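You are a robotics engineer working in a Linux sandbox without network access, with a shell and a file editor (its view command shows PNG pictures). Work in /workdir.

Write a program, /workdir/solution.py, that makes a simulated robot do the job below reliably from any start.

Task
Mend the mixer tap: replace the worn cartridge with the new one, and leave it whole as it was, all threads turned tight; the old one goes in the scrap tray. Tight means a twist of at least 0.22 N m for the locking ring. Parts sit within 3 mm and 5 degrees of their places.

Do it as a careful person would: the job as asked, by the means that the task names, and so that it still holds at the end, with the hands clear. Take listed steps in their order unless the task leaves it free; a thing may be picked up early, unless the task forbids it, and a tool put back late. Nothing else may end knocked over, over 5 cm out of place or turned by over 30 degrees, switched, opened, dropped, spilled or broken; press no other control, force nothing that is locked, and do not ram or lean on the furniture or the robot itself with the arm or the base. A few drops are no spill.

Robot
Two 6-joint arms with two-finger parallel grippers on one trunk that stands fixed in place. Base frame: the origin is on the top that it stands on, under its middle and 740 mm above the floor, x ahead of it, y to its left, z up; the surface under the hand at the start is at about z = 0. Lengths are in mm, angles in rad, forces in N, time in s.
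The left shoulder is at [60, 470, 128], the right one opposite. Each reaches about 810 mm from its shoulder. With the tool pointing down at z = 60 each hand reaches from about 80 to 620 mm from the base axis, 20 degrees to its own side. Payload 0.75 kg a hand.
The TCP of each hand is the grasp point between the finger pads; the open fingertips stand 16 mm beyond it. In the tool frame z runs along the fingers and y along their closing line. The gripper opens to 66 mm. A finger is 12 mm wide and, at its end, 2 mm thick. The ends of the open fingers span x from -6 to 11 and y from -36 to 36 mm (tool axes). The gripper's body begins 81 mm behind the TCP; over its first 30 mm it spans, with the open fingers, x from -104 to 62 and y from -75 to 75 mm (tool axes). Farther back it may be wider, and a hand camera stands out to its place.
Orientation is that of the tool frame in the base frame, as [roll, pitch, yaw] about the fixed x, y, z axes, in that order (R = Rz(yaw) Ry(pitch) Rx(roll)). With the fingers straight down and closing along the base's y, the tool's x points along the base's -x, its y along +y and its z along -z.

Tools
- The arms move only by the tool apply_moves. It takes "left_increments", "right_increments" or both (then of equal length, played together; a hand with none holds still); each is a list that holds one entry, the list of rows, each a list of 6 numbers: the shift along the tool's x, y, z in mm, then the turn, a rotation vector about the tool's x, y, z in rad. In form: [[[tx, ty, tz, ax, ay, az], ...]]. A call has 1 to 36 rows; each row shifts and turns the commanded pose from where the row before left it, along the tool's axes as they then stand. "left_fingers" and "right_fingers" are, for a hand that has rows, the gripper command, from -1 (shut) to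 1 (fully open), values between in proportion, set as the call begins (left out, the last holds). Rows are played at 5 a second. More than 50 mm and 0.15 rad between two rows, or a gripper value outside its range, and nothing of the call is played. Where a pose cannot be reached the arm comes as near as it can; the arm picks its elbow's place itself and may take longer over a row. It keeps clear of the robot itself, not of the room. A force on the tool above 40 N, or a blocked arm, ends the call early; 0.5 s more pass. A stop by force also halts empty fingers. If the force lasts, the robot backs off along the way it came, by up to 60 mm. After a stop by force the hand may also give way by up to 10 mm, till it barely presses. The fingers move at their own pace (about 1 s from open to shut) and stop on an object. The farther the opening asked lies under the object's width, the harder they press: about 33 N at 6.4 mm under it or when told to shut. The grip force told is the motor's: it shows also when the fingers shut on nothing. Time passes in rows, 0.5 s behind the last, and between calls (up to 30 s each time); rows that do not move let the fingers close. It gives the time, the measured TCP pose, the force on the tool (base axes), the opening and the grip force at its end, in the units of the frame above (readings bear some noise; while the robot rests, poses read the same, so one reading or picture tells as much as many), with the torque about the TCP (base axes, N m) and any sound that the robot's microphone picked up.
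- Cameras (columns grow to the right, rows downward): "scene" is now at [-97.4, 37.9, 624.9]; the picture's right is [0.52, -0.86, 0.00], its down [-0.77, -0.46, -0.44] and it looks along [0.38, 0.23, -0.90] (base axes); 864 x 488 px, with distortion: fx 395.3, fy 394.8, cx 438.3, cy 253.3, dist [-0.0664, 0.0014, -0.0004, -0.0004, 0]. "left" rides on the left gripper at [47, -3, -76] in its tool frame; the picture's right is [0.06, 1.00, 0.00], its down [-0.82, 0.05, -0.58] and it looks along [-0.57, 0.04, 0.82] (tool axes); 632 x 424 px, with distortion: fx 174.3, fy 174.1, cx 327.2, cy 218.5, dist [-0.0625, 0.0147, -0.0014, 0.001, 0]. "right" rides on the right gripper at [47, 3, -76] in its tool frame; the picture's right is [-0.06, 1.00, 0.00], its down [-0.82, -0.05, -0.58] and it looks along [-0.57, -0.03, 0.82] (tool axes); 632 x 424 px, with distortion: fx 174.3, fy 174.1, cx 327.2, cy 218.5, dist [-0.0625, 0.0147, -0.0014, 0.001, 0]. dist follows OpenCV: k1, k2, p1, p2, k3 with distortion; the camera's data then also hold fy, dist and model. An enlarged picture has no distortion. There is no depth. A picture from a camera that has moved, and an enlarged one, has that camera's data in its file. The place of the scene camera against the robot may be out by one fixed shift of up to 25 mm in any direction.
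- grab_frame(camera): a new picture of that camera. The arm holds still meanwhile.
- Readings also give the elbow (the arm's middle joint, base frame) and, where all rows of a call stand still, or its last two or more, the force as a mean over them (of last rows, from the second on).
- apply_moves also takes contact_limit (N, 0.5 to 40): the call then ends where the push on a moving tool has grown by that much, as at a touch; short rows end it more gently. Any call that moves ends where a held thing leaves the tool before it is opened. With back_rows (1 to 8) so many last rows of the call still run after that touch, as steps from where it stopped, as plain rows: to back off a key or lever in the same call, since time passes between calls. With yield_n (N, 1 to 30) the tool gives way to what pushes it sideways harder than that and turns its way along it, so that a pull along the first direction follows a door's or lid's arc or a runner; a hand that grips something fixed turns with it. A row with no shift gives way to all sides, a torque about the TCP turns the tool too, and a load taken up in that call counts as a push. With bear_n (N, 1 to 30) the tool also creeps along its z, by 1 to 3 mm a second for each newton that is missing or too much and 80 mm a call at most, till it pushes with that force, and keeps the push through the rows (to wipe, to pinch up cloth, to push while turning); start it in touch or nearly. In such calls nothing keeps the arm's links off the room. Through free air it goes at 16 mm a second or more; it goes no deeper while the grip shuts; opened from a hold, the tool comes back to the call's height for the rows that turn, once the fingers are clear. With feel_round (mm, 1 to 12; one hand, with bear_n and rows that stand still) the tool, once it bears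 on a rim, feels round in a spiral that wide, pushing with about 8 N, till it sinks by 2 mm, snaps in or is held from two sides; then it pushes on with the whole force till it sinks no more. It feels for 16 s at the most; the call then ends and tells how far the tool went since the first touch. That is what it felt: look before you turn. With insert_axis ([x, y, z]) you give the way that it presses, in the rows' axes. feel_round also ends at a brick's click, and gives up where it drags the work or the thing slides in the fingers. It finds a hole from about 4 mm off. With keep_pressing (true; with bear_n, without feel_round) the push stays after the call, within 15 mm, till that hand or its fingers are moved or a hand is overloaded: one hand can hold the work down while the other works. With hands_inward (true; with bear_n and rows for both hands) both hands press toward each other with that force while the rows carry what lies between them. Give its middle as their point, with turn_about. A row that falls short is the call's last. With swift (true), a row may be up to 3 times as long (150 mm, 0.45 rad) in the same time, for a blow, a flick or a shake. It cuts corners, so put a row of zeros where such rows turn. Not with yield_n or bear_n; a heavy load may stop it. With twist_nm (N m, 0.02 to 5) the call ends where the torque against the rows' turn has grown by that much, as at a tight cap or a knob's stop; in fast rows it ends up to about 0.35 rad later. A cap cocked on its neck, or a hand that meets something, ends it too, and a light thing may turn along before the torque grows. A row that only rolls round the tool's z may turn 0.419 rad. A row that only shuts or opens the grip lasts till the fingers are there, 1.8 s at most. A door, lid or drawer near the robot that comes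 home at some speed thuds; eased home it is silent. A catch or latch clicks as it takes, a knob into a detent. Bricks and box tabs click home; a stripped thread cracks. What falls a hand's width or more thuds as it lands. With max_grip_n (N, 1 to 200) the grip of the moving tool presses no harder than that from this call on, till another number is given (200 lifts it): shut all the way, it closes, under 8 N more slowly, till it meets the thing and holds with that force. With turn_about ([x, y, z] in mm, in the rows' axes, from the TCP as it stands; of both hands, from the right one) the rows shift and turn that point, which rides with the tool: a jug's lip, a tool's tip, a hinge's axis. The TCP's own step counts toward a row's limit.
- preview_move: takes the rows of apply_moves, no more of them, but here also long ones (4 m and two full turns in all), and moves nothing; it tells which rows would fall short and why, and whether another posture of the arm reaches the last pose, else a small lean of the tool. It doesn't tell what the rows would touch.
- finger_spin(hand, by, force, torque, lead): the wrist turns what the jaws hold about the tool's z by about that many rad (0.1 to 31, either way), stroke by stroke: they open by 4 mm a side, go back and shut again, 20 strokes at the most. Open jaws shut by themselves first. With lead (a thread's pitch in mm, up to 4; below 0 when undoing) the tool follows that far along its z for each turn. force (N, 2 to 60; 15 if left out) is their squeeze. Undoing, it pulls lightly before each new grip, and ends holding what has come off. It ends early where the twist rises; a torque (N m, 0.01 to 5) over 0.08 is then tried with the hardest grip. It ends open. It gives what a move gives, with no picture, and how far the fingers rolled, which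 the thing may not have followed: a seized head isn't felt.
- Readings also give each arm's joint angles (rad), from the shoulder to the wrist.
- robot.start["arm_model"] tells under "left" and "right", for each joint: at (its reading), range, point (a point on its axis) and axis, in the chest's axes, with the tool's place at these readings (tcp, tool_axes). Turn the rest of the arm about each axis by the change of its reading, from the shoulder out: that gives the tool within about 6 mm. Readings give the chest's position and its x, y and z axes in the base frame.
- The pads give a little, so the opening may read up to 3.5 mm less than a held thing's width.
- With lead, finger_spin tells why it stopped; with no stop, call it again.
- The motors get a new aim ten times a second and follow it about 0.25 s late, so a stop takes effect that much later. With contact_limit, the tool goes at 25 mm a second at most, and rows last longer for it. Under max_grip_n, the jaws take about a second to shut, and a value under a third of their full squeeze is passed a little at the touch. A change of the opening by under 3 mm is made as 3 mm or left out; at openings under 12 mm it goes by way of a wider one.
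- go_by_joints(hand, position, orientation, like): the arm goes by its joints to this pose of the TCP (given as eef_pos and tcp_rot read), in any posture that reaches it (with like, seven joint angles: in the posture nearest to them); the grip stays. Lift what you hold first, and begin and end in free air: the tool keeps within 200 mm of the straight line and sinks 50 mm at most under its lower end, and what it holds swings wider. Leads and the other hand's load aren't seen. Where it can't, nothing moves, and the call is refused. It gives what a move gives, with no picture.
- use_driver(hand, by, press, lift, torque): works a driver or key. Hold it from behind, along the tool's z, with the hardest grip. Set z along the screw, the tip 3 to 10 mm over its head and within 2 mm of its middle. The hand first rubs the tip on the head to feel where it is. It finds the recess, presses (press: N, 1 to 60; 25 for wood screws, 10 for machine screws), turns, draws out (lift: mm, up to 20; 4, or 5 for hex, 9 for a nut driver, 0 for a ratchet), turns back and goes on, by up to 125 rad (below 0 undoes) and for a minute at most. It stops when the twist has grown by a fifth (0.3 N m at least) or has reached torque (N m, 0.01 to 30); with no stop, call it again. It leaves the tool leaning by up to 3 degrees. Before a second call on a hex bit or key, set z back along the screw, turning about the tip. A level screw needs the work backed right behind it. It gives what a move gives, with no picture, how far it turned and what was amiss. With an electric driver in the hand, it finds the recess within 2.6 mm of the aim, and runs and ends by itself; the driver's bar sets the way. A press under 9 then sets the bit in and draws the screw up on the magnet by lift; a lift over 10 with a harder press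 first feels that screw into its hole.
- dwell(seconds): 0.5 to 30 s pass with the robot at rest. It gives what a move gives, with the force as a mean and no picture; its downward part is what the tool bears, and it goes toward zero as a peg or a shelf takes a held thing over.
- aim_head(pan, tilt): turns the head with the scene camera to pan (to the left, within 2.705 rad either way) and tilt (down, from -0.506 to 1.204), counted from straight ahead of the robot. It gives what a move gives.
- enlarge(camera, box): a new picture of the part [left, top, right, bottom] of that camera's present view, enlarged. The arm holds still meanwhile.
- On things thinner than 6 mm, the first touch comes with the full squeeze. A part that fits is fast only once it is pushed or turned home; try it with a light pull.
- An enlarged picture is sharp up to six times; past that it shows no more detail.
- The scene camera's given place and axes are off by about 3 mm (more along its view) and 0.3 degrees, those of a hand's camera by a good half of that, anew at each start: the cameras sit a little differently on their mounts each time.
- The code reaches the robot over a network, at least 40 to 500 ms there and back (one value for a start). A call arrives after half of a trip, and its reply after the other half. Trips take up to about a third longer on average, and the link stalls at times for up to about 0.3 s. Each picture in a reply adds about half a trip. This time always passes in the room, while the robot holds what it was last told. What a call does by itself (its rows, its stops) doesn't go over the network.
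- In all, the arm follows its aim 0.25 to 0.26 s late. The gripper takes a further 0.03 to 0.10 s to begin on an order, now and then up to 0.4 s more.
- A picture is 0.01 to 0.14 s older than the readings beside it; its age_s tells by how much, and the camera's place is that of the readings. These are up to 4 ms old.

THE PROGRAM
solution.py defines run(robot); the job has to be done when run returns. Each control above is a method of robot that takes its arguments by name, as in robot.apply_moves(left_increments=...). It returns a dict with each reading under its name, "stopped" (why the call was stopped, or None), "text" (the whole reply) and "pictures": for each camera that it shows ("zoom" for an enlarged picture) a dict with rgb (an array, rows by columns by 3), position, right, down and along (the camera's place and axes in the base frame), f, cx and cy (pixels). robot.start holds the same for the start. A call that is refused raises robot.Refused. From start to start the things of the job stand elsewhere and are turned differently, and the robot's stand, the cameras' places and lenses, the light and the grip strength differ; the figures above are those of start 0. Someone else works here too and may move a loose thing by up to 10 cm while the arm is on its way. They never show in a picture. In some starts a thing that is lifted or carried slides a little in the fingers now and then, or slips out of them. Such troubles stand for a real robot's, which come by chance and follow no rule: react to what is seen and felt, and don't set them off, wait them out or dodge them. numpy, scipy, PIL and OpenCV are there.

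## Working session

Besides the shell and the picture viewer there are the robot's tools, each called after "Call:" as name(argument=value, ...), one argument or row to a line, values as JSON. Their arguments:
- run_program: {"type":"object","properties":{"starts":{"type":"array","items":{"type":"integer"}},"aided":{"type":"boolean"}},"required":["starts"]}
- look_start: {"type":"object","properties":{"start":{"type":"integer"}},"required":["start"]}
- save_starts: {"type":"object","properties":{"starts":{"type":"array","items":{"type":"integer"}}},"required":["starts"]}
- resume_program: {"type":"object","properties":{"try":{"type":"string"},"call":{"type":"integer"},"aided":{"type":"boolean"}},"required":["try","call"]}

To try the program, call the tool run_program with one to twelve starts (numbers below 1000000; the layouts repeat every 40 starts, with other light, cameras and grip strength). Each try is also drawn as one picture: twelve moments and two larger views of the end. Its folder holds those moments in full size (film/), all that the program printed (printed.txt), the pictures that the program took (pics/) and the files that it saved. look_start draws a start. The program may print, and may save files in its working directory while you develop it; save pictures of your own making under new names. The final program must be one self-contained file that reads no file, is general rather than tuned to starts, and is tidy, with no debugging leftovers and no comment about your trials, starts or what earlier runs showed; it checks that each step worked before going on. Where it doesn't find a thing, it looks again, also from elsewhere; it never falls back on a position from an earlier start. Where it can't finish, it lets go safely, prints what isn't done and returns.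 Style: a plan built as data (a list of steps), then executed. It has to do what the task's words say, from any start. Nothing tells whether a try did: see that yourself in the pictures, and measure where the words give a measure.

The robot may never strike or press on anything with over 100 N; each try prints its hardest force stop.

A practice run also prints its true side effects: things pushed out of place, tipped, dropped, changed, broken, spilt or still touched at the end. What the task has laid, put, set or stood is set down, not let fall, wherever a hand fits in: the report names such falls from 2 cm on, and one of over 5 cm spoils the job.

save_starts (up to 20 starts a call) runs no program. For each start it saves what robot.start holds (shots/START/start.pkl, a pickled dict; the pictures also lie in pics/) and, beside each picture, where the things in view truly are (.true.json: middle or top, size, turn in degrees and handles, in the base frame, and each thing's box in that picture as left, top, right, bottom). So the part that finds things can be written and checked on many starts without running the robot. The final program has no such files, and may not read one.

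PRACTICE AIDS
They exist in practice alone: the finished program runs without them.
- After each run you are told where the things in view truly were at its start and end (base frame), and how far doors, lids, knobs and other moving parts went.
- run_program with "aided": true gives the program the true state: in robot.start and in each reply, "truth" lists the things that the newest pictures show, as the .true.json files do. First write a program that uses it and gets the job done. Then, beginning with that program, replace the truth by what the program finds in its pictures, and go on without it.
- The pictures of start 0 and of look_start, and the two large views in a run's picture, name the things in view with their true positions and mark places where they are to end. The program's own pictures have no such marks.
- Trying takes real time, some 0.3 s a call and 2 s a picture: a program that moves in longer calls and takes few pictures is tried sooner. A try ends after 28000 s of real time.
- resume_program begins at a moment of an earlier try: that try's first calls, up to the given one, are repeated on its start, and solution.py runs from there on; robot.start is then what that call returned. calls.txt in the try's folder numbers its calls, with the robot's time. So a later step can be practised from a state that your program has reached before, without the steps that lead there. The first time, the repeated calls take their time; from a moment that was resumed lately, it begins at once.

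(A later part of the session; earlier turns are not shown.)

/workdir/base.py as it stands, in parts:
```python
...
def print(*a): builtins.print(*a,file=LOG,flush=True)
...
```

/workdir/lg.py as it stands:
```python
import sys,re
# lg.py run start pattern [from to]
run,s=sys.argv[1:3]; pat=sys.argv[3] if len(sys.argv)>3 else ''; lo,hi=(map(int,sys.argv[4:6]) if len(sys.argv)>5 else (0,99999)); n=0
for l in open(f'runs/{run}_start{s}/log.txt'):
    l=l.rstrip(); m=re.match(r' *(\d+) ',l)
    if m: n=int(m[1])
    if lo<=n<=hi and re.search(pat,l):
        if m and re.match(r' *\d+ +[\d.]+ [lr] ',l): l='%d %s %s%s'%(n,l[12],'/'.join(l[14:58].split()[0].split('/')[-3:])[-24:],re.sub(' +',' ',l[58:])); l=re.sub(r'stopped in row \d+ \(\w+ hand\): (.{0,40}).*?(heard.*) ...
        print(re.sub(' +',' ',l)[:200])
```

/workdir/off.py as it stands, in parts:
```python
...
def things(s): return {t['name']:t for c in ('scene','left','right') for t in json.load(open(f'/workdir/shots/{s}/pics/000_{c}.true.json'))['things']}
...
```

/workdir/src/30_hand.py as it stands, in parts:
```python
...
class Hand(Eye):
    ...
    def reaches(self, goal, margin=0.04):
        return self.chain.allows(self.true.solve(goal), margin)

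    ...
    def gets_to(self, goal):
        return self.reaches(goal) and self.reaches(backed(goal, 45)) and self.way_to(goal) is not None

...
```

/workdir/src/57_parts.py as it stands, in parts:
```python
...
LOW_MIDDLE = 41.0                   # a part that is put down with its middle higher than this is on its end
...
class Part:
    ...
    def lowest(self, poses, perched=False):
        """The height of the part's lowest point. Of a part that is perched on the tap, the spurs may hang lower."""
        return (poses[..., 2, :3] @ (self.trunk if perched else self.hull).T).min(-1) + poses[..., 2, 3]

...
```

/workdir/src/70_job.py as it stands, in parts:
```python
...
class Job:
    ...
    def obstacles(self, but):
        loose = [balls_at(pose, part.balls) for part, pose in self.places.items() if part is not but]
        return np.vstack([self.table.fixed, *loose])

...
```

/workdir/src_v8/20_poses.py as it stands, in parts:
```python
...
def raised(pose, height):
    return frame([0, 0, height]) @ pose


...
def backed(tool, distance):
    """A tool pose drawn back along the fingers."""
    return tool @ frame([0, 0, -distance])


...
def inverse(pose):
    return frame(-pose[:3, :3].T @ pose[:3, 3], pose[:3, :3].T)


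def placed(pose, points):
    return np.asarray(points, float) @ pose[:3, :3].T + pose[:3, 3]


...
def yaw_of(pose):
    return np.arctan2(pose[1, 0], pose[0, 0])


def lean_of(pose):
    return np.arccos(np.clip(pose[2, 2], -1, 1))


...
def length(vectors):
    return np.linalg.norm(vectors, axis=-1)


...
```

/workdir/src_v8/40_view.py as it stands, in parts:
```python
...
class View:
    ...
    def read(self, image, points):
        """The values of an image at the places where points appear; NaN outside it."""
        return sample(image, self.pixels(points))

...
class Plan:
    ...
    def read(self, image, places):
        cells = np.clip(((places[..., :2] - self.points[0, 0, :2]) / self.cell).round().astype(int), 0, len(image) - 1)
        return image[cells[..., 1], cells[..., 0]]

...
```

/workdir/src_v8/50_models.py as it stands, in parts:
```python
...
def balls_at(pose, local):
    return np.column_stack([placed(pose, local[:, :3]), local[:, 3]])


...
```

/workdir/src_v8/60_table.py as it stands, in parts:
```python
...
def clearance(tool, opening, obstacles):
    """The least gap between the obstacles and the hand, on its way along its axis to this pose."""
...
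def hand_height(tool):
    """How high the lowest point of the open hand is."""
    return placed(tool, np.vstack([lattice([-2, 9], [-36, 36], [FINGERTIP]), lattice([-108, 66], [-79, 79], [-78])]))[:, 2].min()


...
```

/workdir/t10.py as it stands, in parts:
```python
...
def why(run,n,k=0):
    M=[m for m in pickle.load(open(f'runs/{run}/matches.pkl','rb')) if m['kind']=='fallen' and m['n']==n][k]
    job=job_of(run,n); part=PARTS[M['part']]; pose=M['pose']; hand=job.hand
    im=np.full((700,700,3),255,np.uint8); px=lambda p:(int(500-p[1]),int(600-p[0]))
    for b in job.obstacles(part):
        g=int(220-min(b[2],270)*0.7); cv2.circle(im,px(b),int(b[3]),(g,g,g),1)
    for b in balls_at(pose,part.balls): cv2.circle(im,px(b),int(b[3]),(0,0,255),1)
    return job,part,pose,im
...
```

```bash
cd /workdir; for s in 286 298; do echo == $s; python3 lg.py 044 $s 'DROP|TROUBLE|MAKESH|GRIP|STOP|SEEN|LIKELY' | sed 's/recover\/stand_up\///; s/ q \[.*//' | cut -c1-190 | awk '{k=$2 $3; if (k=="NOGRIP" && p==k) {c++} else {if (c) print "   ..." c " more"; c=0; print}; p=k}' | head -70; done
```

```text
== 286
DROP lever [312.95 13.83 205.03] after 16.34245502010229
 56 TROUBLE remove/take_off/move/feel_hold: the lever slipped out
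DROP worn cartridge [313.45 39.77 231.77] after 61.328910386996476
 222 TROUBLE scrap_worn/carry/travel/feel_hold: the worn cartridge slipped out
 228 LIKELY worn cartridge [313. 15. 145.] TRUE [416.08 35.58 18. ] 90
 235 SEEN3 left worn cartridge near [313. 15. 145.] score 0.20 at [317. 36. 160.] tilt 128 low 115.4 err [-108. -25. 121.] TRUE [416. 36. 18.] 90 (5 s)
 243 LIKELY worn cartridge [419. 63. 18.] TRUE [416.08 35.58 18. ] 90
 252 SEEN3 left worn cartridge near [419. 63. 18.] score 0.55 at [409. 2. 19.] tilt 87 low 1.3 err [ 0. -0. 2.] TRUE [416. 36. 18.] 90 (5 s)
 252 NO GRIP regular [409. 2. 19.] most 4.0 (0.1 s)
   ...1 more
 252 LIKELY worn cartridge [385. 58. 58.] TRUE [416.08 35.58 18. ] 90
 259 SEEN3 left worn cartridge near [385. 58. 58.] score 0.30 at [396. 1. 66.] tilt 108 low 38.3 err [-10. -4. 38.] TRUE [416. 36. 18.] 90 (5 s)
 259 LIKELY worn cartridge [ 2. 204. 18.] TRUE [416.08 35.58 18. ] 90
 273 SEEN3 left worn cartridge near [ 2. 204. 18.] score 0.29 at [ 44. 223. 5.] tilt 16 low -0.3 err [-376. 179. 19.] TRUE [416. 36. 18.] 90 (5 s)
 273 LIKELY worn cartridge [288. 36. 58.] TRUE [416.08 35.58 18. ] 90
 282 SEEN3 left worn cartridge near [288. 36. 58.] score 0.16 at [295. 5. 83.] tilt 127 low 38.9 err [-149. -27. 44.] TRUE [416. 36. 18.] 90 (4 s)
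 282 LIKELY worn cartridge [409. 49. 18.] TRUE [416.08 35.58 18. ] 90
 289 SEEN3 left worn cartridge near [409. 49. 18.] score 0.53 at [409. 2. 19.] tilt 90 low 1.7 err [ 1. -0. 1.] TRUE [416. 36. 18.] 90 (5 s)
 289 NO GRIP regular [409. 2. 19.] most 4.0 (0.1 s)
   ...1 more
 289 LIKELY worn cartridge [375. 45. 58.] TRUE [416.08 35.58 18. ] 90
 296 SEEN3 left worn cartridge near [375. 45. 58.] score 0.27 at [391. 0. 64.] tilt 106 low 37.1 err [-13. -5. 37.] TRUE [416. 36. 18.] 90 (4 s)
 296 TROUBLE scrap_worn/stand_up: the worn cartridge has fallen where it cannot be seen or reached
 301 LIKELY worn cartridge [313. 15. 145.] TRUE [416.08 35.58 18. ] 90
 308 SEEN3 left worn cartridge near [313. 15. 145.] score 0.13 at [317. 3. 126.] tilt 16 low 121.0 err [-105. -25. 141.] TRUE [416. 36. 18.] 90 (4 s)
 316 LIKELY worn cartridge [419. 63. 18.] TRUE [416.08 35.58 18. ] 90
 325 SEEN3 left worn cartridge near [419. 63. 18.] score 0.55 at [409. 2. 19.] tilt 89 low 1.8 err [ 0. -0. 2.] TRUE [416. 36. 18.] 90 (4 s)
 325 NO GRIP regular [409. 2. 19.] most 4.0 (0.1 s)
   ...1 more
 325 LIKELY worn cartridge [385. 58. 58.] TRUE [416.08 35.58 18. ] 90
 332 SEEN3 left worn cartridge near [385. 58. 58.] score 0.31 at [396. 0. 65.] tilt 107 low 37.9 err [-9. -4. 37.] TRUE [416. 36. 18.] 90 (4 s)
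 332 LIKELY worn cartridge [ 2. 204. 18.] TRUE [416.08 35.58 18. ] 90
 346 SEEN3 left worn cartridge near [ 2. 204. 18.] score 0.29 at [ 42. 222. 7.] tilt 15 low 2.2 err [-377. 178. 22.] TRUE [416. 36. 18.] 90 (4 s)
 346 LIKELY worn cartridge [288. 36. 58.] TRUE [416.08 35.58 18. ] 90
 355 SEEN3 left worn cartridge near [288. 36. 58.] score 0.17 at [294. 3. 46.] tilt 16 low 41.3 err [-115. -25. 61.] TRUE [416. 36. 18.] 90 (3 s)
 355 LIKELY worn cartridge [409. 49. 18.] TRUE [416.08 35.58 18. ] 90
 362 SEEN3 left worn cartridge near [409. 49. 18.] score 0.54 at [409. 2. 20.] tilt 89 low 2.7 err [ 0. -0. 3.] TRUE [416. 36. 18.] 90 (3 s)
 362 NO GRIP regular [409. 2. 20.] most 4.0 (0.0 s)
   ...1 more
 362 LIKELY worn cartridge [375. 45. 58.] TRUE [416.08 35.58 18. ] 90
 369 SEEN3 left worn cartridge near [375. 45. 58.] score 0.22 at [395. 2. 73.] tilt 112 low 42.2 err [-12. -4. 42.] TRUE [416. 36. 18.] 90 (3 s)
 369 TROUBLE scrap_worn/stand_up: the worn cartridge has fallen where it cannot be seen or reached
 374 LIKELY worn cartridge [313. 15. 145.] TRUE [416.08 35.58 18. ] 90
 381 SEEN3 left worn cartridge near [313. 15. 145.] score 0.28 at [302. 7. 168.] tilt 135 low 117.4 err [-93. -17. 126.] TRUE [416. 36. 18.] 90 (3 s)
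 389 LIKELY worn cartridge [419. 63. 18.] TRUE [416.08 35.58 18. ] 90
 398 SEEN3 left worn cartridge near [419. 63. 18.] score 0.56 at [410. 3. 17.] tilt 87 low -0.8 err [1. 0. 0.] TRUE [416. 36. 18.] 90 (4 s)
 398 NO GRIP regular [410. 3. 17.] most 4.0 (0.1 s)
   ...1 more
 398 LIKELY worn cartridge [385. 58. 58.] TRUE [416.08 35.58 18. ] 90
 405 SEEN3 left worn cartridge near [385. 58. 58.] score 0.30 at [395. 1. 65.] tilt 107 low 37.6 err [-10. -4. 37.] TRUE [416. 36. 18.] 90 (4 s)
 405 LIKELY worn cartridge [ 2. 204. 18.] TRUE [416.08 35.58 18. ] 90
 419 SEEN3 left worn cartridge near [ 2. 204. 18.] score 0.35 at [ 31. 219. 56.] tilt 147 low -2.0 err [-371. 171. 10.] TRUE [416. 36. 18.] 90 (3 s)
 419 GRIP slant 18 side 1 swing 128 lean 90 height 27.1
 422 SEEN4 left worn cartridge near [ 43. 209. 18.] score 0.40 at [ 62. 196. 48.] tilt 138 low -4.3 err [-369. 178. 5.] TRUE [416. 36. 18.] 90 (5 s)
 422 GRIP slant 3 side 2 swing 140 lean 90 height 24.5
 424 SEEN5 left worn cartridge near [ 49. 211. 18.] score 0.37 at [ 49. 197. 55.] tilt 152 low -6.1 err [-368. 178. 7.] TRUE [416. 36. 18.] 90 (7 s)
 443 TROUBLE scrap_worn/stand_up/turn_over/feel_hold: the worn cartridge slipped out
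== 298
DROP lever [317.51 18.98 206.37] after 22.300529837079978
 66 TROUBLE remove/take_off/move/feel_hold: the lever slipped out
DROP locking ring [321.79 45.97 233.76] after 72.70563573246562
 180 TROUBLE remove/put_aside/carry/travel/feel_hold: the locking ring slipped out
 186 LIKELY locking ring [317. 20. 162.] TRUE [403.81 207.63 12. ] 180
 193 SEEN3 left locking ring near [317. 20. 162.] score 0.29 at [323. 22. 133.] tilt 10 low 128.7 err [ -83. -186. 134.] TRUE [404. 208. 12.] 180 (3 s)
 201 LIKELY locking ring [405. 97. 18.] TRUE [403.81 207.63 12. ] 180
 210 SEEN3 left locking ring near [405. 97. 18.] score 0.30 at [369. 66. 26.] tilt 87 low -0.1 err [ -23. -142. 15.] TRUE [404. 208. 12.] 180 (4 s)
 210 LIKELY locking ring [371. 91. 58.] TRUE [403.81 207.63 12. ] 180
 217 SEEN3 left locking ring near [371. 91. 58.] score 0.22 at [366. 64. 63.] tilt 73 low 37.2 err [ -26. -144. 54.] TRUE [404. 208. 12.] 180 (4 s)
 217 LIKELY locking ring [381. 209. 18.] TRUE [403.81 207.63 12. ] 180
 224 SEEN3 left locking ring near [381. 209. 18.] score 0.81 at [404. 208. 23.] tilt 178 low -0.5 err [ 1. 1. -1.] TRUE [404. 208. 12.] 180 (4 s)
 224 NO GRIP regular [404. 208. 23.] most 4.0 (0.3 s)
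   ...1 more
 224 LIKELY locking ring [429. 219. 18.] TRUE [403.81 207.63 12. ] 180
 231 SEEN3 left locking ring near [429. 219. 18.] score 0.80 at [405. 207. 27.] tilt 179 low 4.1 err [ 1. -0. 3.] TRUE [404. 208. 12.] 180 (4 s)
 231 NO GRIP regular [405. 207. 27.] most 4.0 (0.3 s)
   ...1 more
 231 LIKELY locking ring [296. 44. 58.] TRUE [403.81 207.63 12. ] 180
 238 SEEN3 left locking ring near [296. 44. 58.] score 0.20 at [336. 82. 73.] tilt 109 low 40.0 err [ -79. -125. 56.] TRUE [404. 208. 12.] 180 (4 s)
 238 LIKELY locking ring [419. 56. 18.] TRUE [403.81 207.63 12. ] 180
 245 SEEN3 left locking ring near [419. 56. 18.] score 0.29 at [428. 60. 28.] tilt 96 low -1.2 err [ 11. -148. 14.] TRUE [404. 208. 12.] 180 (4 s)
 245 LIKELY locking ring [385. 52. 58.] TRUE [403.81 207.63 12. ] 180
 252 SEEN3 left locking ring near [385. 52. 58.] score 0.25 at [362. 63. 63.] tilt 73 low 37.4 err [ -30. -145. 54.] TRUE [404. 208. 12.] 180 (4 s)
 252 TROUBLE remove/stand_up: the locking ring has fallen where it cannot be seen or reached
 257 LIKELY locking ring [317. 20. 162.] TRUE [403.81 207.63 12. ] 180
 264 SEEN3 left locking ring near [317. 20. 162.] score 0.21 at [321. 11. 134.] tilt 3 low 132.8 err [ -83. -196. 134.] TRUE [404. 208. 12.] 180 (3 s)
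 272 LIKELY locking ring [381. 209. 18.] TRUE [403.81 207.63 12. ] 180
 281 SEEN3 left locking ring near [381. 209. 18.] score 0.80 at [404. 208. 24.] tilt 177 low -0.3 err [ 1. 0. -1.] TRUE [404. 208. 12.] 180 (3 s)
 281 NO GRIP regular [404. 208. 24.] most 4.0 (0.3 s)
   ...1 more
 281 LIKELY locking ring [429. 214. 18.] TRUE [403.81 207.63 12. ] 180
 288 SEEN3 left locking ring near [429. 214. 18.] score 0.80 at [405. 209. 27.] tilt 178 low 3.7 err [1. 1. 3.] TRUE [404. 208. 12.] 180 (4 s)
 288 NO GRIP regular [405. 209. 27.] most 4.0 (0.4 s)
   ...1 more
 288 LIKELY locking ring [296. 44. 58.] TRUE [403.81 207.63 12. ] 180
 295 SEEN3 left locking ring near [296. 44. 58.] score 0.19 at [336. 79. 70.] tilt 106 low 38.4 err [ -80. -128. 55.] TRUE [404. 208. 12.] 180 (3 s)
 295 LIKELY locking ring [419. 56. 18.] TRUE [403.81 207.63 12. ] 180
 302 SEEN3 left locking ring near [419. 56. 18.] score 0.27 at [428. 62. 28.] tilt 96 low -1.4 err [ 12. -145. 14.] TRUE [404. 208. 12.] 180 (3 s)
 302 LIKELY locking ring [385. 52. 58.] TRUE [403.81 207.63 12. ] 180
 309 SEEN3 left locking ring near [385. 52. 58.] score 0.27 at [409. 74. 71.] tilt 105 low 39.7 err [ -7. -133. 56.] TRUE [404. 208. 12.] 180 (3 s)
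 309 TROUBLE remove/stand_up: the locking ring has fallen where it cannot be seen or reached
 314 LIKELY locking ring [317. 20. 162.] TRUE [403.81 207.63 12. ] 180
 321 SEEN3 left locking ring near [317. 20. 162.] score 0.27 at [327. 20. 140.] tilt 20 low 130.6 err [ -81. -188. 139.] TRUE [404. 208. 12.] 180 (2 s)
 329 LIKELY locking ring [405. 78. 18.] TRUE [403.81 207.63 12. ] 180
 338 SEEN3 left locking ring near [405. 78. 18.] score 0.28 at [368. 72. 28.] tilt 85 low 1.6 err [ -23. -136. 17.] TRUE [404. 208. 12.] 180 (2 s)
 338 LIKELY locking ring [371. 73. 58.] TRUE [403.81 207.63 12. ] 180
 345 SEEN3 left locking ring near [371. 73. 58.] score 0.24 at [409. 62. 73.] tilt 105 low 41.4 err [ -7. -145. 58.] TRUE [404. 208. 12.] 180 (3 s)
 345 LIKELY locking ring [381. 209. 18.] TRUE [403.81 207.63 12. ] 180
 352 SEEN3 left locking ring near [381. 209. 18.] score 0.81 at [404. 209. 22.] tilt 177 low -1.7 err [ 1. 1. -2.] TRUE [404. 208. 12.] 180 (3 s)
 352 NO GRIP regular [404. 209. 22.] most 4.0 (0.3 s)
   ...1 more
 352 LIKELY locking ring [429. 214. 18.] TRUE [403.81 207.63 12. ] 180
 359 SEEN3 left locking ring near [429. 214. 18.] score 0.82 at [404. 208. 26.] tilt 180 low 3.0 err [0. 0. 1.] TRUE [404. 208. 12.] 180 (2 s)
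 359 NO GRIP regular [404. 208. 26.] most 4.0 (0.3 s)
   ...1 more
 359 LIKELY locking ring [296. 44. 58.] TRUE [403.81 207.63 12. ] 180
 366 SEEN3 left locking ring near [296. 44. 58.] score 0.26 at [344. 71. 73.] tilt 104 low 41.7 err [ -71. -136. 58.] TRUE [404. 208. 12.] 180 (2 s)
 366 LIKELY locking ring [419. 56. 18.] TRUE [403.81 207.63 12. ] 180
 373 SEEN3 left locking ring near [419. 56. 18.] score 0.22 at [427. 60. 28.] tilt 95 low -0.2 err [ 11. -149. 15.] TRUE [404. 208. 12.] 180 (3 s)
 373 LIKELY locking ring [385. 52. 58.] TRUE [403.81 207.63 12. ] 180
 380 SEEN3 left locking ring near [385. 52. 58.] score 0.26 at [409. 67. 69.] tilt 105 low 37.7 err [ -6. -141. 54.] TRUE [404. 208. 12.] 180 (4 s)
 380 TROUBLE remove/stand_up: the locking ring has fallen where it cannot be seen or reached
```

```bash
cd /workdir; cat src/59_fallen.py; cat src/40_view.py | sed -n 1,193p
```

```text
FALLEN_FIT = 0.34
MIDDLE = 18.0                       # about how high the middle of a fallen part lies


def is_perched(place):
    return place[2] > BLOCK_TOP + 60


class FallenMatch(Match):
    """Lays the outline of a part that may lie any way up over a picture. It lies on the floor under a place, give or take some slack."""

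    def __init__(self, view, part, place, slack):
        super().__init__(view, part)
        self.place, self.slack = place, slack

    def _over_floor(self, poses):
        return self.part.lowest(poses, is_perched(self.place)) - self.place[2] + MIDDLE

    def _contour(self, pose):
        return (values[::3] for values in self._facing(pose, self.part.contour((inverse(pose) @ self.view.pose)[:3, 3])))

    def colouring(self, poses):
        """For each pose, the share of the least fitting of the part's cores that has its colour."""
        cells = {colour: np.clip(self.view.pixels(each_placed(poses, points)).astype(int), 0, self.view.size - 1)
                 for colour, points in self.part.cores.items()}
        return np.min([getattr(self.view.colours, colour)[at[..., 1], at[..., 0]].mean(1) for colour, at in cells.items()], axis=0)

    def fits(self, pose, poses, step):
        points, tangents = self._contour(pose)
        steps = self._steps(0.5 * step / self.grain(pose))
        worth = self._worth(steps, each_placed(poses, points), tangents @ poses[:, :3, :3].swapaxes(1, 2))
        astray = np.maximum(np.abs(self._over_floor(poses)) - self.slack, 0)
        return worth.mean(1) + 0.2 * self.colouring(poses) - 0.05 * astray

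    def resting(self):
        """The part in each of its attitudes, lying on the floor with its middle over the place."""
        poses = [frame(self.place - axes @ self.part.middle, axes) for axes in self.part.attitudes]
        return np.array([raised(pose, -self._over_floor(pose)) for pose in poses])

    def scan(self, poses, shifts):
        """For each of these poses, how well the contour fits at each of these shifts from it."""
        view = self.view
        xx, xy, yy = np.moveaxis(self._steps(1.2 / self.grain(frame(self.place))), -1, 0)
        steps = np.clip(view.pixels(self.place + shifts) - view.pixels(self.place), -400, 400).round().astype(int)
        margin = np.abs(steps).max()
        edges = np.pad(np.complex64((yy - xx - 2j * xy) / (xx + yy + 0.01)), margin)    # with twice their direction as phase
        stride = [1, edges.shape[1]]
        for pose in poses:
            points, tangents = self._contour(pose)
            pixels = view.pixels(placed(pose, points))
            along = np.complex64(unit(view.pixels(placed(pose, points + 0.1 * tangents)) - pixels) @ [1, -1j])
            cells = (np.clip(pixels.round().astype(int), 0, view.size - 1) + margin) @ stride
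            yield (edges.take(cells + (steps @ stride)[:, None]) @ along ** 2).real / len(points)


class Sighting:
    """What pictures from several sides show of a part that lies any way up near a place."""

    def __init__(self, part, place, slack):
        self.part, self.place, self.slack = part, place, slack
        self.views, self.score, self.pose = [], None, None

    def add(self, hand, reach):
        """Take a picture, in which the part's middle lies within reach of the place."""
        self.views.append(hand.look(around(self.place, reach + 30 + self.part.middle[0])))

    def _guesses(self, matches, reach):
        """For each attitude, its best pose in each picture near the place that suits them all, and a score for it."""
        poses, axis, play = matches[0].resting(), span(reach, 2), self.slack + 3
        shifts = lattice(axis, axis, [0])
        for pose, *worths in zip(poses, *(match.scan(poses, shifts) for match in matches)):
            window = np.ones((2 * (play // 2) + 1,) * 2)
            agreed = shifts[sum(cv2.dilate(worth.reshape(len(axis), -1), window) for worth in worths).argmax()]
            near = np.abs(shifts - agreed).max(1) <= play
            best = [np.where(near, worth, -1).argmax() for worth in worths]
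            starts = [frame(shifts[k]) @ pose for k in best]
            yield starts, sum(worth[k] + 0.3 * match.colouring(start[None])[0] for match, worth, k, start in zip(matches, worths, best, starts))

    def _fit(self, matches, starts):
        """How well all the pictures agree on a guess, and the pose; its place is that in the last picture."""
        for _ in range(2):          # the second time, all start from the pose that most of them found
            worths, poses = zip(*(match.improved(start, 0.04) for match, start in zip(matches, starts)))
            middles = each_placed(np.array(poses), np.array([self.part.middle]))[:, 0]
            axes = Rotation.from_matrix(np.array(poses)[:, :3, :3]).mean().as_matrix()
            usual = np.median(middles, axis=0)
            starts = [pose if length(middle - usual) < 7 else frame(usual - axes @ self.part.middle, axes) for pose, middle in zip(poses, middles)]
        scatter, height = length(middles - middles.mean(0)).max(), middles[-1, 2] - self.place[2]
        doubt = 0.02 * max(scatter - 4, 0) + 0.003 * height + 0.005 * self.slack
        return np.mean(worths) - doubt, frame(middles[-1] - axes @ self.part.middle, axes)

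    def settle(self, reach):
        """Find the pose within reach of the place that fits all the pictures best. False if none fits well."""
        matches = [FallenMatch(view, self.part, self.place, self.slack) for view in self.views]
        starts, scores = map(np.array, zip(*self._guesses(matches, reach)))
        fits = []
        while len(fits) < 5 and scores.max() > -np.inf:
            fits.append(self._fit(matches, starts[scores.argmax()]))
            scores[self.part.alike(self.part.attitudes, self.part.attitudes[scores.argmax()])] = -np.inf
        self.score, self.pose = max(fits, key=lambda fit: fit[0])
        return self.score > FALLEN_FIT and (self.pose[2, 2] < 0.9 or any(self.part.tinted(view, self.pose) for view in self.views))

# ---------------------------------------------------------------- pictures

def stated_pose(picture):
    left, _, right = np.linalg.svd(np.column_stack([picture[axis] for axis in ("right", "down", "along")]))
    return frame(picture["position"], left @ right)


class View:
    """A picture with its lens and the pose of its camera."""

    def __init__(self, picture, pose):
        self.rgb, self.pose, self.angles = picture["rgb"], pose, None
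        self.focal = np.array([picture["f"], picture.get("fy", picture["f"])])
        self.centre = np.array([picture["cx"], picture["cy"]])
        self.distortion = np.array(picture.get("dist", np.zeros(5)), float)
        self.size = np.array(self.rgb.shape[1::-1])
        self.covered = np.zeros(self.rgb.shape[:2], np.uint8)       # by the fingers
        self.colours = None

    def pixels(self, points, camera=None):
        """Where points appear; those behind or far beside the camera land outside the picture."""
        local = placed(inverse(self.pose if camera is None else camera), points)
        depth = np.maximum(local[..., 2], 1e-3)
        x, y = local[..., 0] / depth, local[..., 1] / depth
        k1, k2, p1, p2, _ = self.distortion
        square = np.minimum(x * x + y * y, 6)
        gain = 1 + k1 * square + k2 * square * square
        bent = np.stack([x * gain + 2 * p1 * x * y + p2 * (square + 2 * x * x),
                         y * gain + p1 * (square + 2 * y * y) + 2 * p2 * x * y], -1)
        return np.clip(self.centre + self.focal * bent, -1e4, 1e4)

    def on_level(self, pixels, height):
        """The points of a level plane that these pixels show."""
        flat = ((np.reshape(pixels, (-1, 1, 2)) - self.centre) / self.focal).astype(float)
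        flat = cv2.undistortPoints(flat, np.eye(3), self.distortion)[:, 0]
        rays = np.column_stack([flat, np.ones(len(flat))]) @ self.pose[:3, :3].T
        return self.pose[:3, 3] + rays * ((height - self.pose[2, 3]) / np.minimum(rays[:, 2:], -1e-3))

    def box_round(self, points):
        pixels = np.clip(self.pixels(points), 0, self.size)
        low, high = pixels.min(0), pixels.max(0)
        half = self.size / 2 * np.clip(((high - low + 8) / self.size).max(), 1 / 6, 1)
        middle = np.clip((low + high) / 2, half, self.size - half)
        return [int(round(edge)) for edge in np.r_[middle - half, middle + half]]

    def read(self, image, points):
        """The values of an image at the places where points appear; NaN outside it."""
        return sample(image, self.pixels(points))

    def cover(self, balls):
        """Count what lies behind these balls as covered."""
        radii = self.focal[0] * balls[:, 3] / np.maximum(placed(inverse(self.pose), balls[:, :3])[:, 2], 10)
        for pixel, radius in zip(self.pixels(balls[:, :3]).astype(int), radii):
            cv2.circle(self.covered, pixel.tolist(), int(radius) + 4, 1, -1)

    def table_colour(self):
        """The log colour of the table top, which serves as the white balance. Wood is yellower than paper and stone."""
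        log = log_colour(self.rgb)
        red, yellow = log[..., 0] - log[..., 1], log[..., 1] - log[..., 2]
        likely = (log[..., 1] > 4.1) & (yellow > 0.16) & (yellow < 0.6) & (self.rgb.max(2) < 250)
        votes, reds, yellows = np.histogram2d(red[likely], yellow[likely], [60, 44], [[0, 0.6], [0.16, 0.6]],
                                              weights=(np.exp(log[..., 1]) * yellow)[likely] ** 4)
        row, column = np.unravel_index(gaussian_filter(votes, 2).argmax(), votes.shape)
        alike = likely & (np.hypot(red - reds[row], yellow - yellows[column]) < 0.06)
        if alike.sum() < 500:
            raise Trouble("the table top is not in sight")
        return np.median(log[alike], axis=0)


def log_colour(rgb):
    return np.log(cv2.GaussianBlur(rgb.astype(np.float32), (0, 0), 0.8) + 4)


class Colours:
    """How much redder, yellower and lighter than the table top each pixel is, and what it may show."""

    def __init__(self, rgb, wood):
        log = log_colour(rgb) - wood
        self.warmth = rgb.astype(np.float32) / np.exp(wood) @ [1, 0, -0.72]
        self.redness, self.yellowness, self.light = log[..., 0] - log[..., 1], log[..., 1] - log[..., 2], log[..., 1]
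        self.tones = [self.light, 2 * self.redness, 2 * self.yellowness]
        self.dark = self.light < -1.1
        self.blue = (self.redness + self.yellowness < -0.85) & (self.light > -1.8)
        self.not_blue = ~self.blue
        self.red = (self.redness > 0.35) & (self.yellowness < 0.1) & (log[..., 0] > -1.2)
        self.brass = (self.yellowness > 0.28) & (self.redness < 0.4) & (self.light > -2.4)
        self.grey = (self.yellowness < -0.13) & ~self.blue & ~self.red
        self.wood = ~(self.dark | self.blue | self.red | self.brass | self.grey)
        self.bare = self.wood & (cv2.blur(self.redness + self.yellowness, (3, 3)) > -0.14)      # paper is paler


def sample(image, pixels):
    return map_coordinates(image.astype(np.float32, copy=False), [pixels[..., 1], pixels[..., 0]], order=1, cval=np.nan)


class Plan:
    """A grid over a level plane, for maps seen from above."""

    def __init__(self, middle, reach, cell, height):
        axis = np.arange(-reach, reach + cell / 2, cell)
        x, y = np.meshgrid(axis + middle[0], axis + middle[1])
        self.points, self.cell = np.dstack([x, y, np.full(x.shape, float(height))]), cell

    def map(self, view, image):
        return np.nan_to_num(view.read(image, self.points)).astype(np.float32)

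    def read(self, image, places):
        cells = np.clip(((places[..., :2] - self.points[0, 0, :2]) / self.cell).round().astype(int), 0, len(image) - 1)
        return image[cells[..., 1], cells[..., 0]]

    def rectangle(self, half, yaw, reach):
        """A stencil of a rectangle turned by yaw, in a square of the given reach."""
        axis = np.arange(-(reach // self.cell), reach // self.cell + 1) * self.cell
        x, y = np.meshgrid(axis, axis)
        along, across = x * np.cos(yaw) + y * np.sin(yaw), y * np.cos(yaw) - x * np.sin(yaw)
        return ((np.abs(along) < half[0]) & (np.abs(across) < half[1])).astype(np.float32)

    def best_rectangle(self, inside, outside, half, band, yaws):
        """The pose and score of the rectangle with the most of one map in it and of the other round it."""
        best, reach = (None, -np.inf), length(np.add(half, band))
        for yaw in yaws:
            core = self.rectangle(half, yaw, reach)
            rim = self.rectangle(np.add(half, band), yaw, reach) - core
            score = sum(cv2.filter2D(image, -1, stencil / stencil.sum(), borderType=cv2.BORDER_CONSTANT)
                        for image, stencil in ((inside, core), (outside, rim)))
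            if score.max() > best[1]:
                best = upright(self.points[np.unravel_index(score.argmax(), score.shape)], yaw), score.max()
        return best


class Edges:
    """Points on the edges of a model, each with the edge's direction, matched to a picture."""

    def __init__(self, view, camera, points, tangents, channels, reach, least, signed=False):
        """camera is the camera's pose in the model's frame. Looks for the strongest step within reach pixels.

        With signed, only a rise of the one channel toward the right of the edge's direction counts.
        """
        centres = view.pixels(points, camera)
        along = unit(view.pixels(points + 0.1 * tangents, camera) - centres)
        normals = np.column_stack([-along[:, 1], along[:, 0]])
        offsets = np.arange(-reach - 4, reach + 4.01, 0.5)
        lines = centres[:, None] + offsets[:, None] * normals[:, None]
        profiles = np.array([sum(sample(channel, lines + side * along[:, None]) for side in (-2.5, -0.8, 0.8, 2.5)) / 4
                             for channel in channels])
        slopes = gaussian_filter1d(np.nan_to_num(profiles), 2.4, axis=2, order=1) * 6
        strength = (slopes[0] if signed else np.sqrt((slopes ** 2).sum(0)))[:, 7:-7]
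        offsets, rows = offsets[7:-7], np.arange(len(points))
        peaks = (strength[:, 1:-1] >= strength[:, :-2]) & (strength[:, 1:-1] >= strength[:, 2:])
        worth = peaks * np.minimum(strength[:, 1:-1], 4 * least + 0.1 * strength[:, 1:-1])
        best = 1 + (worth * (1 - 0.6 * np.abs(offsets[1:-1]) / reach)).argmax(1)
        before, peak, after = (strength[rows, best + side] for side in (-1, 0, 1))
        fine = 0.25 * (before - after) / np.minimum(before - 2 * peak + after, -1e-6)
        self.inside = np.isfinite(profiles).all((0, 2))
        self.found = self.inside & (peak > least) & peaks[rows, best - 1]
        self.view, self.points, self.normals = view, points[self.found], normals[self.found]
        self.targets = (centres + (offsets[best] + fine)[:, None] * normals)[self.found]

    def misses(self, camera):
        """How far, in pixels, each matched point lies from its edge."""
        return ((self.view.pixels(self.points, camera) - self.targets) * self.normals).sum(1)


class Spot:
    """A point of a model matched to a pixel. It counts as much as many points on edges."""

    def __init__(self, view, point, pixel):
        self.view, self.point, self.pixel = view, point, pixel

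    def misses(self, camera):
        return np.tile((self.view.pixels(self.point, camera) - self.pixel) / 3, 120)


def robust_fit(misses, values, spread, scale, rounds=5):
    """The values, about spread away from zero, that make the misses least. Misses beyond scale count little."""
    for _ in range(rounds):
        now = misses(values)
        slopes = np.array([misses(values + step) - now for step in np.diag(spread * 1e-4)]) / 1e-4
        weighted = slopes * 0.2 / (scale ** 2 + now ** 2)
        values = values - spread * np.linalg.solve(weighted @ slopes.T + np.eye(len(values)), weighted @ now + values / spread)
    return values


def polyline(corners, spacing):
    """Points along a chain of straight edges, clear of the corners, and their directions."""
    points, tangents = [], []
    for start, end in zip(np.array(corners[:-1], float), np.array(corners[1:], float)):
        count = max(2, int(length(end - start) / spacing))
        points.append(start + (end - start) * ((np.arange(count) + 1) / (count + 1))[:, None])
        tangents.append(np.tile(unit(end - start), (count, 1)))
    return np.vstack(points), np.vstack(tangents)
```

```bash
cd /workdir; python3 - <<'E'
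import cv2, numpy as np
a=[cv2.imread(f'runs/044_start{s}/film.png')[600:,:640] for s in (286,298,301,292)]
cv2.imwrite('v/f044.png',np.vstack([np.hstack(a[:2]),np.hstack(a[2:])]))
E
cat t10.py; cat mc.py
```

```text
from mc import *
def why(run,n,k=0):
    M=[m for m in pickle.load(open(f'runs/{run}/matches.pkl','rb')) if m['kind']=='fallen' and m['n']==n][k]
    job=job_of(run,n); part=PARTS[M['part']]; pose=M['pose']; hand=job.hand
    im=np.full((700,700,3),255,np.uint8); px=lambda p:(int(500-p[1]),int(600-p[0]))
    for b in job.obstacles(part):
        g=int(220-min(b[2],270)*0.7); cv2.circle(im,px(b),int(b[3]),(g,g,g),1)
    for b in balls_at(pose,part.balls): cv2.circle(im,px(b),int(b[3]),(0,0,255),1)
    return job,part,pose,im
if __name__=='__main__':
    a=why('040_start247',316); b=why('040_start244',90)
    f=lambda r:cv2.resize(cv2.imread(sorted(glob.glob(f'runs/{r}/pics/*_scene.png'))[-1]),(700,395))
    cv2.imwrite('v/a.png',np.vstack([np.hstack([a[3],b[3]]),np.hstack([f('040_start247'),f('040_start244')])]))
from off import *
import multiprocessing as mp, time
Stub.preview_move=lambda s,**k:{'text':'every row is in reach'}
RUNS=['039_start224','039_start225','039_start226','039_start227','039_start240','039_start241','039_start242','039_start243']
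def sample(rng,job):
    while True:
        part,kind,roll=[(LEVER,'side',90),(LEVER,'top',178),(LEVER,'foot',0),(RING,'top',180),(RING,'foot',0),(RING,'side',90),(WORN,'side',90)][rng.integers(7)]
        axes=rotation([0,0,rng.uniform(0,7)])@rotation([np.radians(roll)*rng.choice([-1,1]),0,0])
        if part is not LEVER: axes=axes@rotation([0,0,rng.uniform(0,7)])
        xy=np.array([rng.uniform(-130,230),rng.uniform(-130,130)])
        on=np.all(np.abs(xy)<BLOCK-5)
        pose=frame([0,0,0],axes); pose=frame(np.r_[xy-(axes@part.middle)[:2],BLOCK_TOP*on-part.lowest(pose)],axes)
        pts=placed(pose,part.hull); 
        if length(pts[:,:2]).min()<24 or length(xy)<35: continue
        if not on and np.any(np.all(np.abs(pts[:,:2])<BLOCK,axis=1)): continue
        pose=job.tap@pose
        if length(pose[:2,3])<90: continue
        return part,kind,xy,on,pose
def work(a):
    run,seed=a; job=job_of(run,40); job.places={}; rng=np.random.default_rng(seed); out=[]
    for k in range(N):
        part,kind,xy,on,pose=sample(rng,job)
        res=judge(job,part,pose); out.append((run,part.name,kind,xy,on,res,pose))
    return out
def judge(job,part,pose):
    if pose[2,2]>0.97:
        if any(next(job.grips(h,part,pose),None) is not None for h in job.hands): return 'ok'
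        if not hasattr(job,'shifting_grip') : return 'none'
    for h in (job.hand,job.hand.other):
        if h.distance(pose[:3,3])<590:
            g=job.fallen_grip(h,part,pose) 
            if g is not None: return 'ok'
    return 'none'
N=int(sys.argv[1]) if len(sys.argv)>1 else 60
if __name__=='__main__':
    with mp.Pool(4) as p: out=sum(p.map(work,[(r,k) for k,r in enumerate(RUNS)]),[])
    pickle.dump(out,open('mc.pkl','wb'))
    import collections
    for key in sorted({(o[1],o[2]) for o in out}):
        print(key,[(w,'%d/%d'%(sum(o[5]=='none' for o in out if (o[1],o[2])==key and f(o)),sum(1 for o in out if (o[1],o[2])==key and f(o)))) for w,f in (('block',lambda o:o[4]),('spout',lambda o:not o[4] and o[3][0]>0 and abs(o[3][1])<50),('else',lambda o:not o[4] and not(o[3][0]>0 and abs(o[3][1])<50)))])
    print(sum(o[5]=='none' for o in out),len(out))
```

View /workdir/v/f044.png

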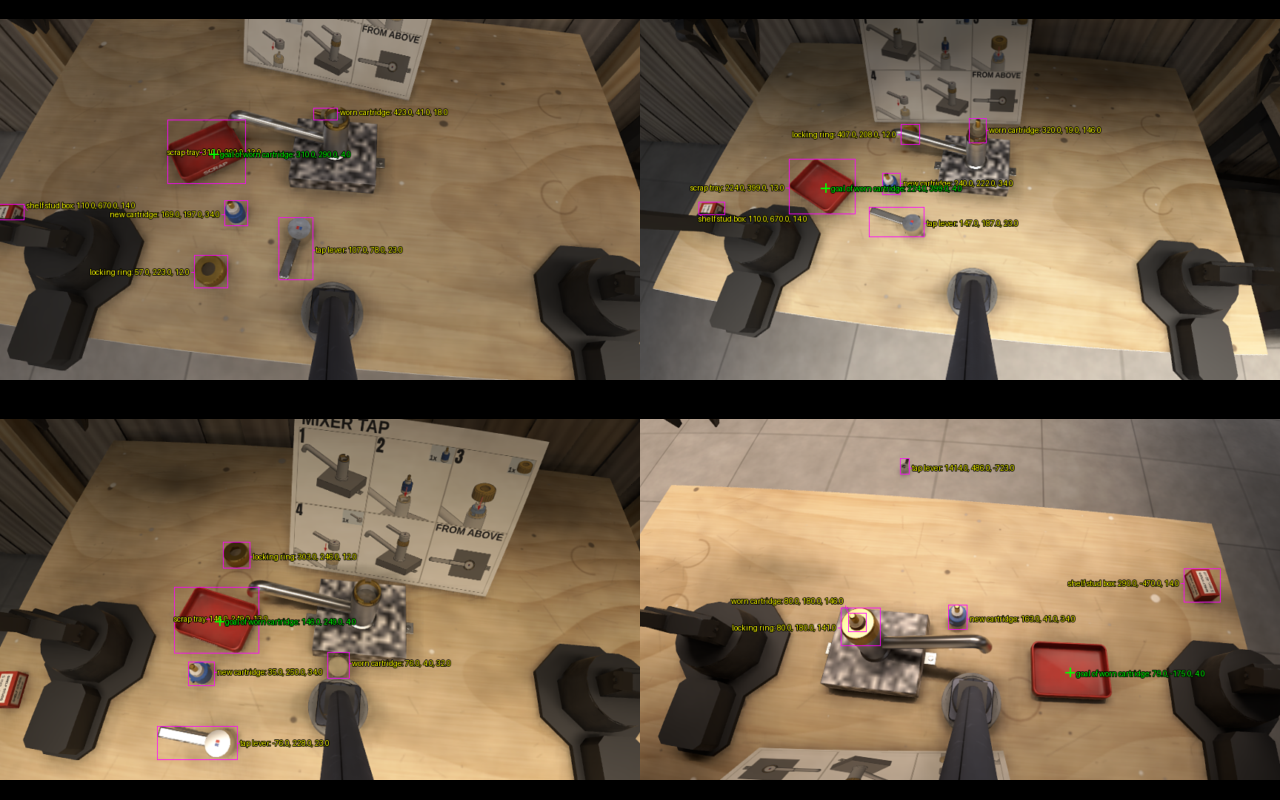

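```bash
cd /workdir; cat > t12.py <<'E'
from t10 import *
def pic(run,n):
    job,part,pose,_=why(run,n)
    im=np.full((700,700,3),255,np.uint8); px=lambda p:(int(500-p[1]),int(750-p[0]))
    for b in job.obstacles(part):
        g=int(220-min(b[2],270)*0.7); cv2.circle(im,px(b),int(b[3]),(g,g,g),1)
    for b in balls_at(pose,part.balls): cv2.circle(im,px(b),int(b[3]),(0,0,255),1)
    v=job.table.first[0]; x,y=np.meshgrid(750-np.arange(700.),500-np.arange(700.),indexing='ij'); P=np.dstack([x,y,0*x])
    top=np.nan_to_num(np.dstack([v.read(v.rgb[...,c],P) for c in (2,1,0)])).astype(np.uint8)
    return job,part,pose,np.vstack([im,top])
if __name__=='__main__':
    a=pic('044_start286',252); b=pic('044_start298',224)
    cv2.imwrite('v/a.png',np.hstack([a[3],b[3]]))
    for s in (6,18): print([ (t['name'],t['centre'],t.get('size'),t.get('turn')) for t in things(s).values() if 'leaf' in t['name']] if os.path.exists(f'shots/{s}') else None)
E
python3 t12.py
```

```text
[]
[]
```

View /workdir/v/a.png

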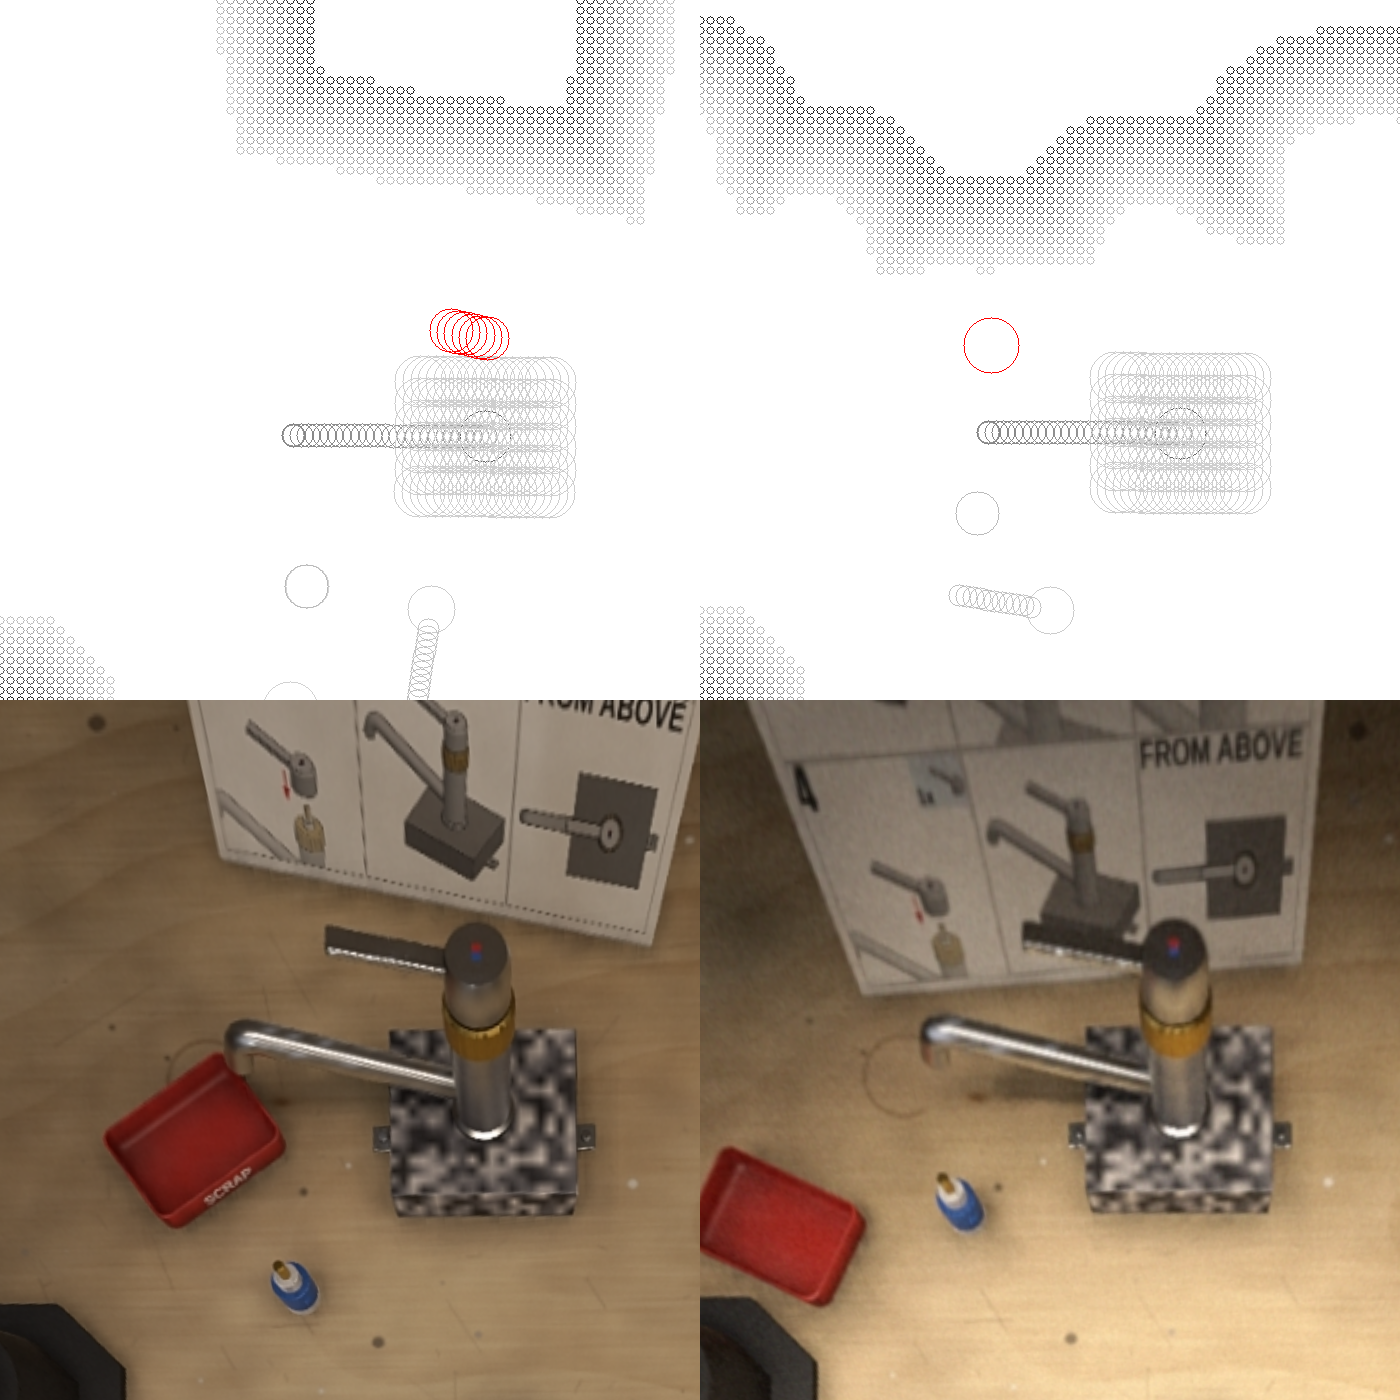

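```bash
cd /workdir; cat > t13.py <<'E'
from t10 import *
import collections
def count(run,n):
    job,part,pose,_=why(run,n); self=job; hand=job.hand
    floor, middle = part.lowest(pose), placed(pose, part.middle)
    obstacles=self.obstacles(part); gaps = length(obstacles[:, :3] - middle) - obstacles[:, 3]
    obstacles = obstacles[(gaps < 300) & (obstacles[:, 2] > floor - 15)]
    for pinch in part.pinches+part.makeshifts:
        C=collections.Counter(); best=[]
        for tool in pinch.tools[(pose @ pinch.tools)[:, 2, 2] < -np.cos(0.87)]:
            grip=pose@tool
            if hand_height(grip)<floor+1: C['floor']+=1; continue
            g=clearance(grip,pinch.opening,np.vstack([obstacles,balls_at(pose,pinch.spurs)])); best.append((round(g,1),round(np.degrees(np.pi-lean_of(grip))),round(np.degrees(yaw_of(grip))),hand.reaches(grip,0.08)))
            if g<=0.5: C['gap']+=1; continue
            landing = part.landing(inverse(tool)) if pinch in part.pinches else raised(pose, -floor)
            if hand_height(landing@tool)<0.5: C['landing']+=1; continue
            if not placed(landing, part.middle)[2] < max(LOW_MIDDLE, middle[2] - floor + 1): C['middle']+=1; continue
            start=backed(grip,55)
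            if not all(clearance(raised(start, z), 66, obstacles) > 5 for z in range(0, 200, 40)): C['column']+=1; continue
            if not hand.reaches(grip,0.08): C['reach']+=1; continue
            if not hand.gets_to(grip): C['gets']+=1; continue
            C['ok']+=1
        print(pinch.width,dict(C),sorted(best)[::-1][:6])
count('044_start286',252); count('044_start298',224); count('043_start266',418); count('043_start265',791)
E
python3 t13.py
```

```text
35 {'gap': 69, 'floor': 205} [(np.float64(-16.6), 14, 80, True), (np.float64(-16.6), 12, 77, False), (np.float64(-16.6), 11, 79, True), (np.float64(-16.6), 10, 78, False), (np.float64(-16.7), 16, 76, False), (np.float64(-16.8), 21, 75, False)]
22 {'gap': 79, 'floor': 195} [(np.float64(-4.1), 10, 78, True), (np.float64(-4.2), 12, 77, True), (np.float64(-4.3), 16, 76, False), (np.float64(-4.3), 11, 79, True), (np.float64(-4.4), 14, 80, True), (np.float64(-4.5), 21, 75, False)]
35 {'gap': 282, 'floor': 978} [(np.float64(-11.5), 28, 49, True), (np.float64(-11.6), 34, 49, True), (np.float64(-11.7), 40, 50, True), (np.float64(-12.3), 45, 50, True), (np.float64(-12.5), 11, 49, False), (np.float64(-13.8), 10, 48, False)]
53 {'gap': 696, 'floor': 1188} [(np.float64(-1.5), 2, 178, True), (np.float64(-1.5), 2, 178, True), (np.float64(-2.4), 40, -80, True), (np.float64(-2.6), 15, -2, True), (np.float64(-3.8), 15, 8, True), (np.float64(-4.3), 15, -12, True)]
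25 {} []
45 {'gap': 295, 'floor': 581} [(np.float64(-1.8), 16, 162, True), (np.float64(-2.3), 29, 169, True), (np.float64(-2.6), 20, 164, True), (np.float64(-2.6), 18, 161, True), (np.float64(-2.6), 10, 162, True), (np.float64(-2.8), 26, 165, True)]
45 {'gap': 98, 'floor': 194} [(np.float64(-2.8), 26, -20, True), (np.float64(-3.2), 26, -15, True), (np.float64(-3.7), 32, -21, True), (np.float64(-4.5), 37, -22, True), (np.float64(-4.7), 31, -15, True), (np.float64(-5.2), 43, -23, True)]
35 {'gap': 33, 'floor': 1} [(np.float64(-19.2), 46, 74, True), (np.float64(-19.4), 40, 73, True), (np.float64(-19.5), 35, 73, True), (np.float64(-19.7), 29, 73, True), (np.float64(-19.8), 40, -107, True), (np.float64(-19.8), 23, 73, True)]
18 {} []
5 {'gap': 96, 'floor': 6} [(np.float64(-6.4), 17, 83, True), (np.float64(-6.4), 17, -97, True), (np.float64(-6.5), 12, 83, True), (np.float64(-6.6), 23, -97, True), (np.float64(-6.7), 6, 83, True), (np.float64(-6.8), 29, -97, True)]
45 {'floor': 1039, 'gap': 845} [(np.float64(-8.1), 12, 174, True), (np.float64(-8.1), 11, 164, True), (np.float64(-9.9), 6, -5, True), (np.float64(-10.1), 2, -136, True), (np.float64(-10.7), 4, -136, True), (np.float64(-10.9), 7, -136, True)]
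45 {'gap': 256, 'floor': 372} [(np.float64(-11.6), 7, -136, True), (np.float64(-12.3), 5, 5, True), (np.float64(-12.3), 2, -136, True), (np.float64(-13.2), 4, 15, True), (np.float64(-13.2), 4, -136, True), (np.float64(-14.2), 9, -136, True)]
35 {} []
18 {'gap': 102} [(np.float64(-8.7), 46, -90, True), (np.float64(-8.8), 46, -90, True), (np.float64(-8.8), 40, -89, True), (np.float64(-8.8), 40, -89, True), (np.float64(-8.8), 34, -88, True), (np.float64(-8.9), 6, 95, True)]
5 {} []
```

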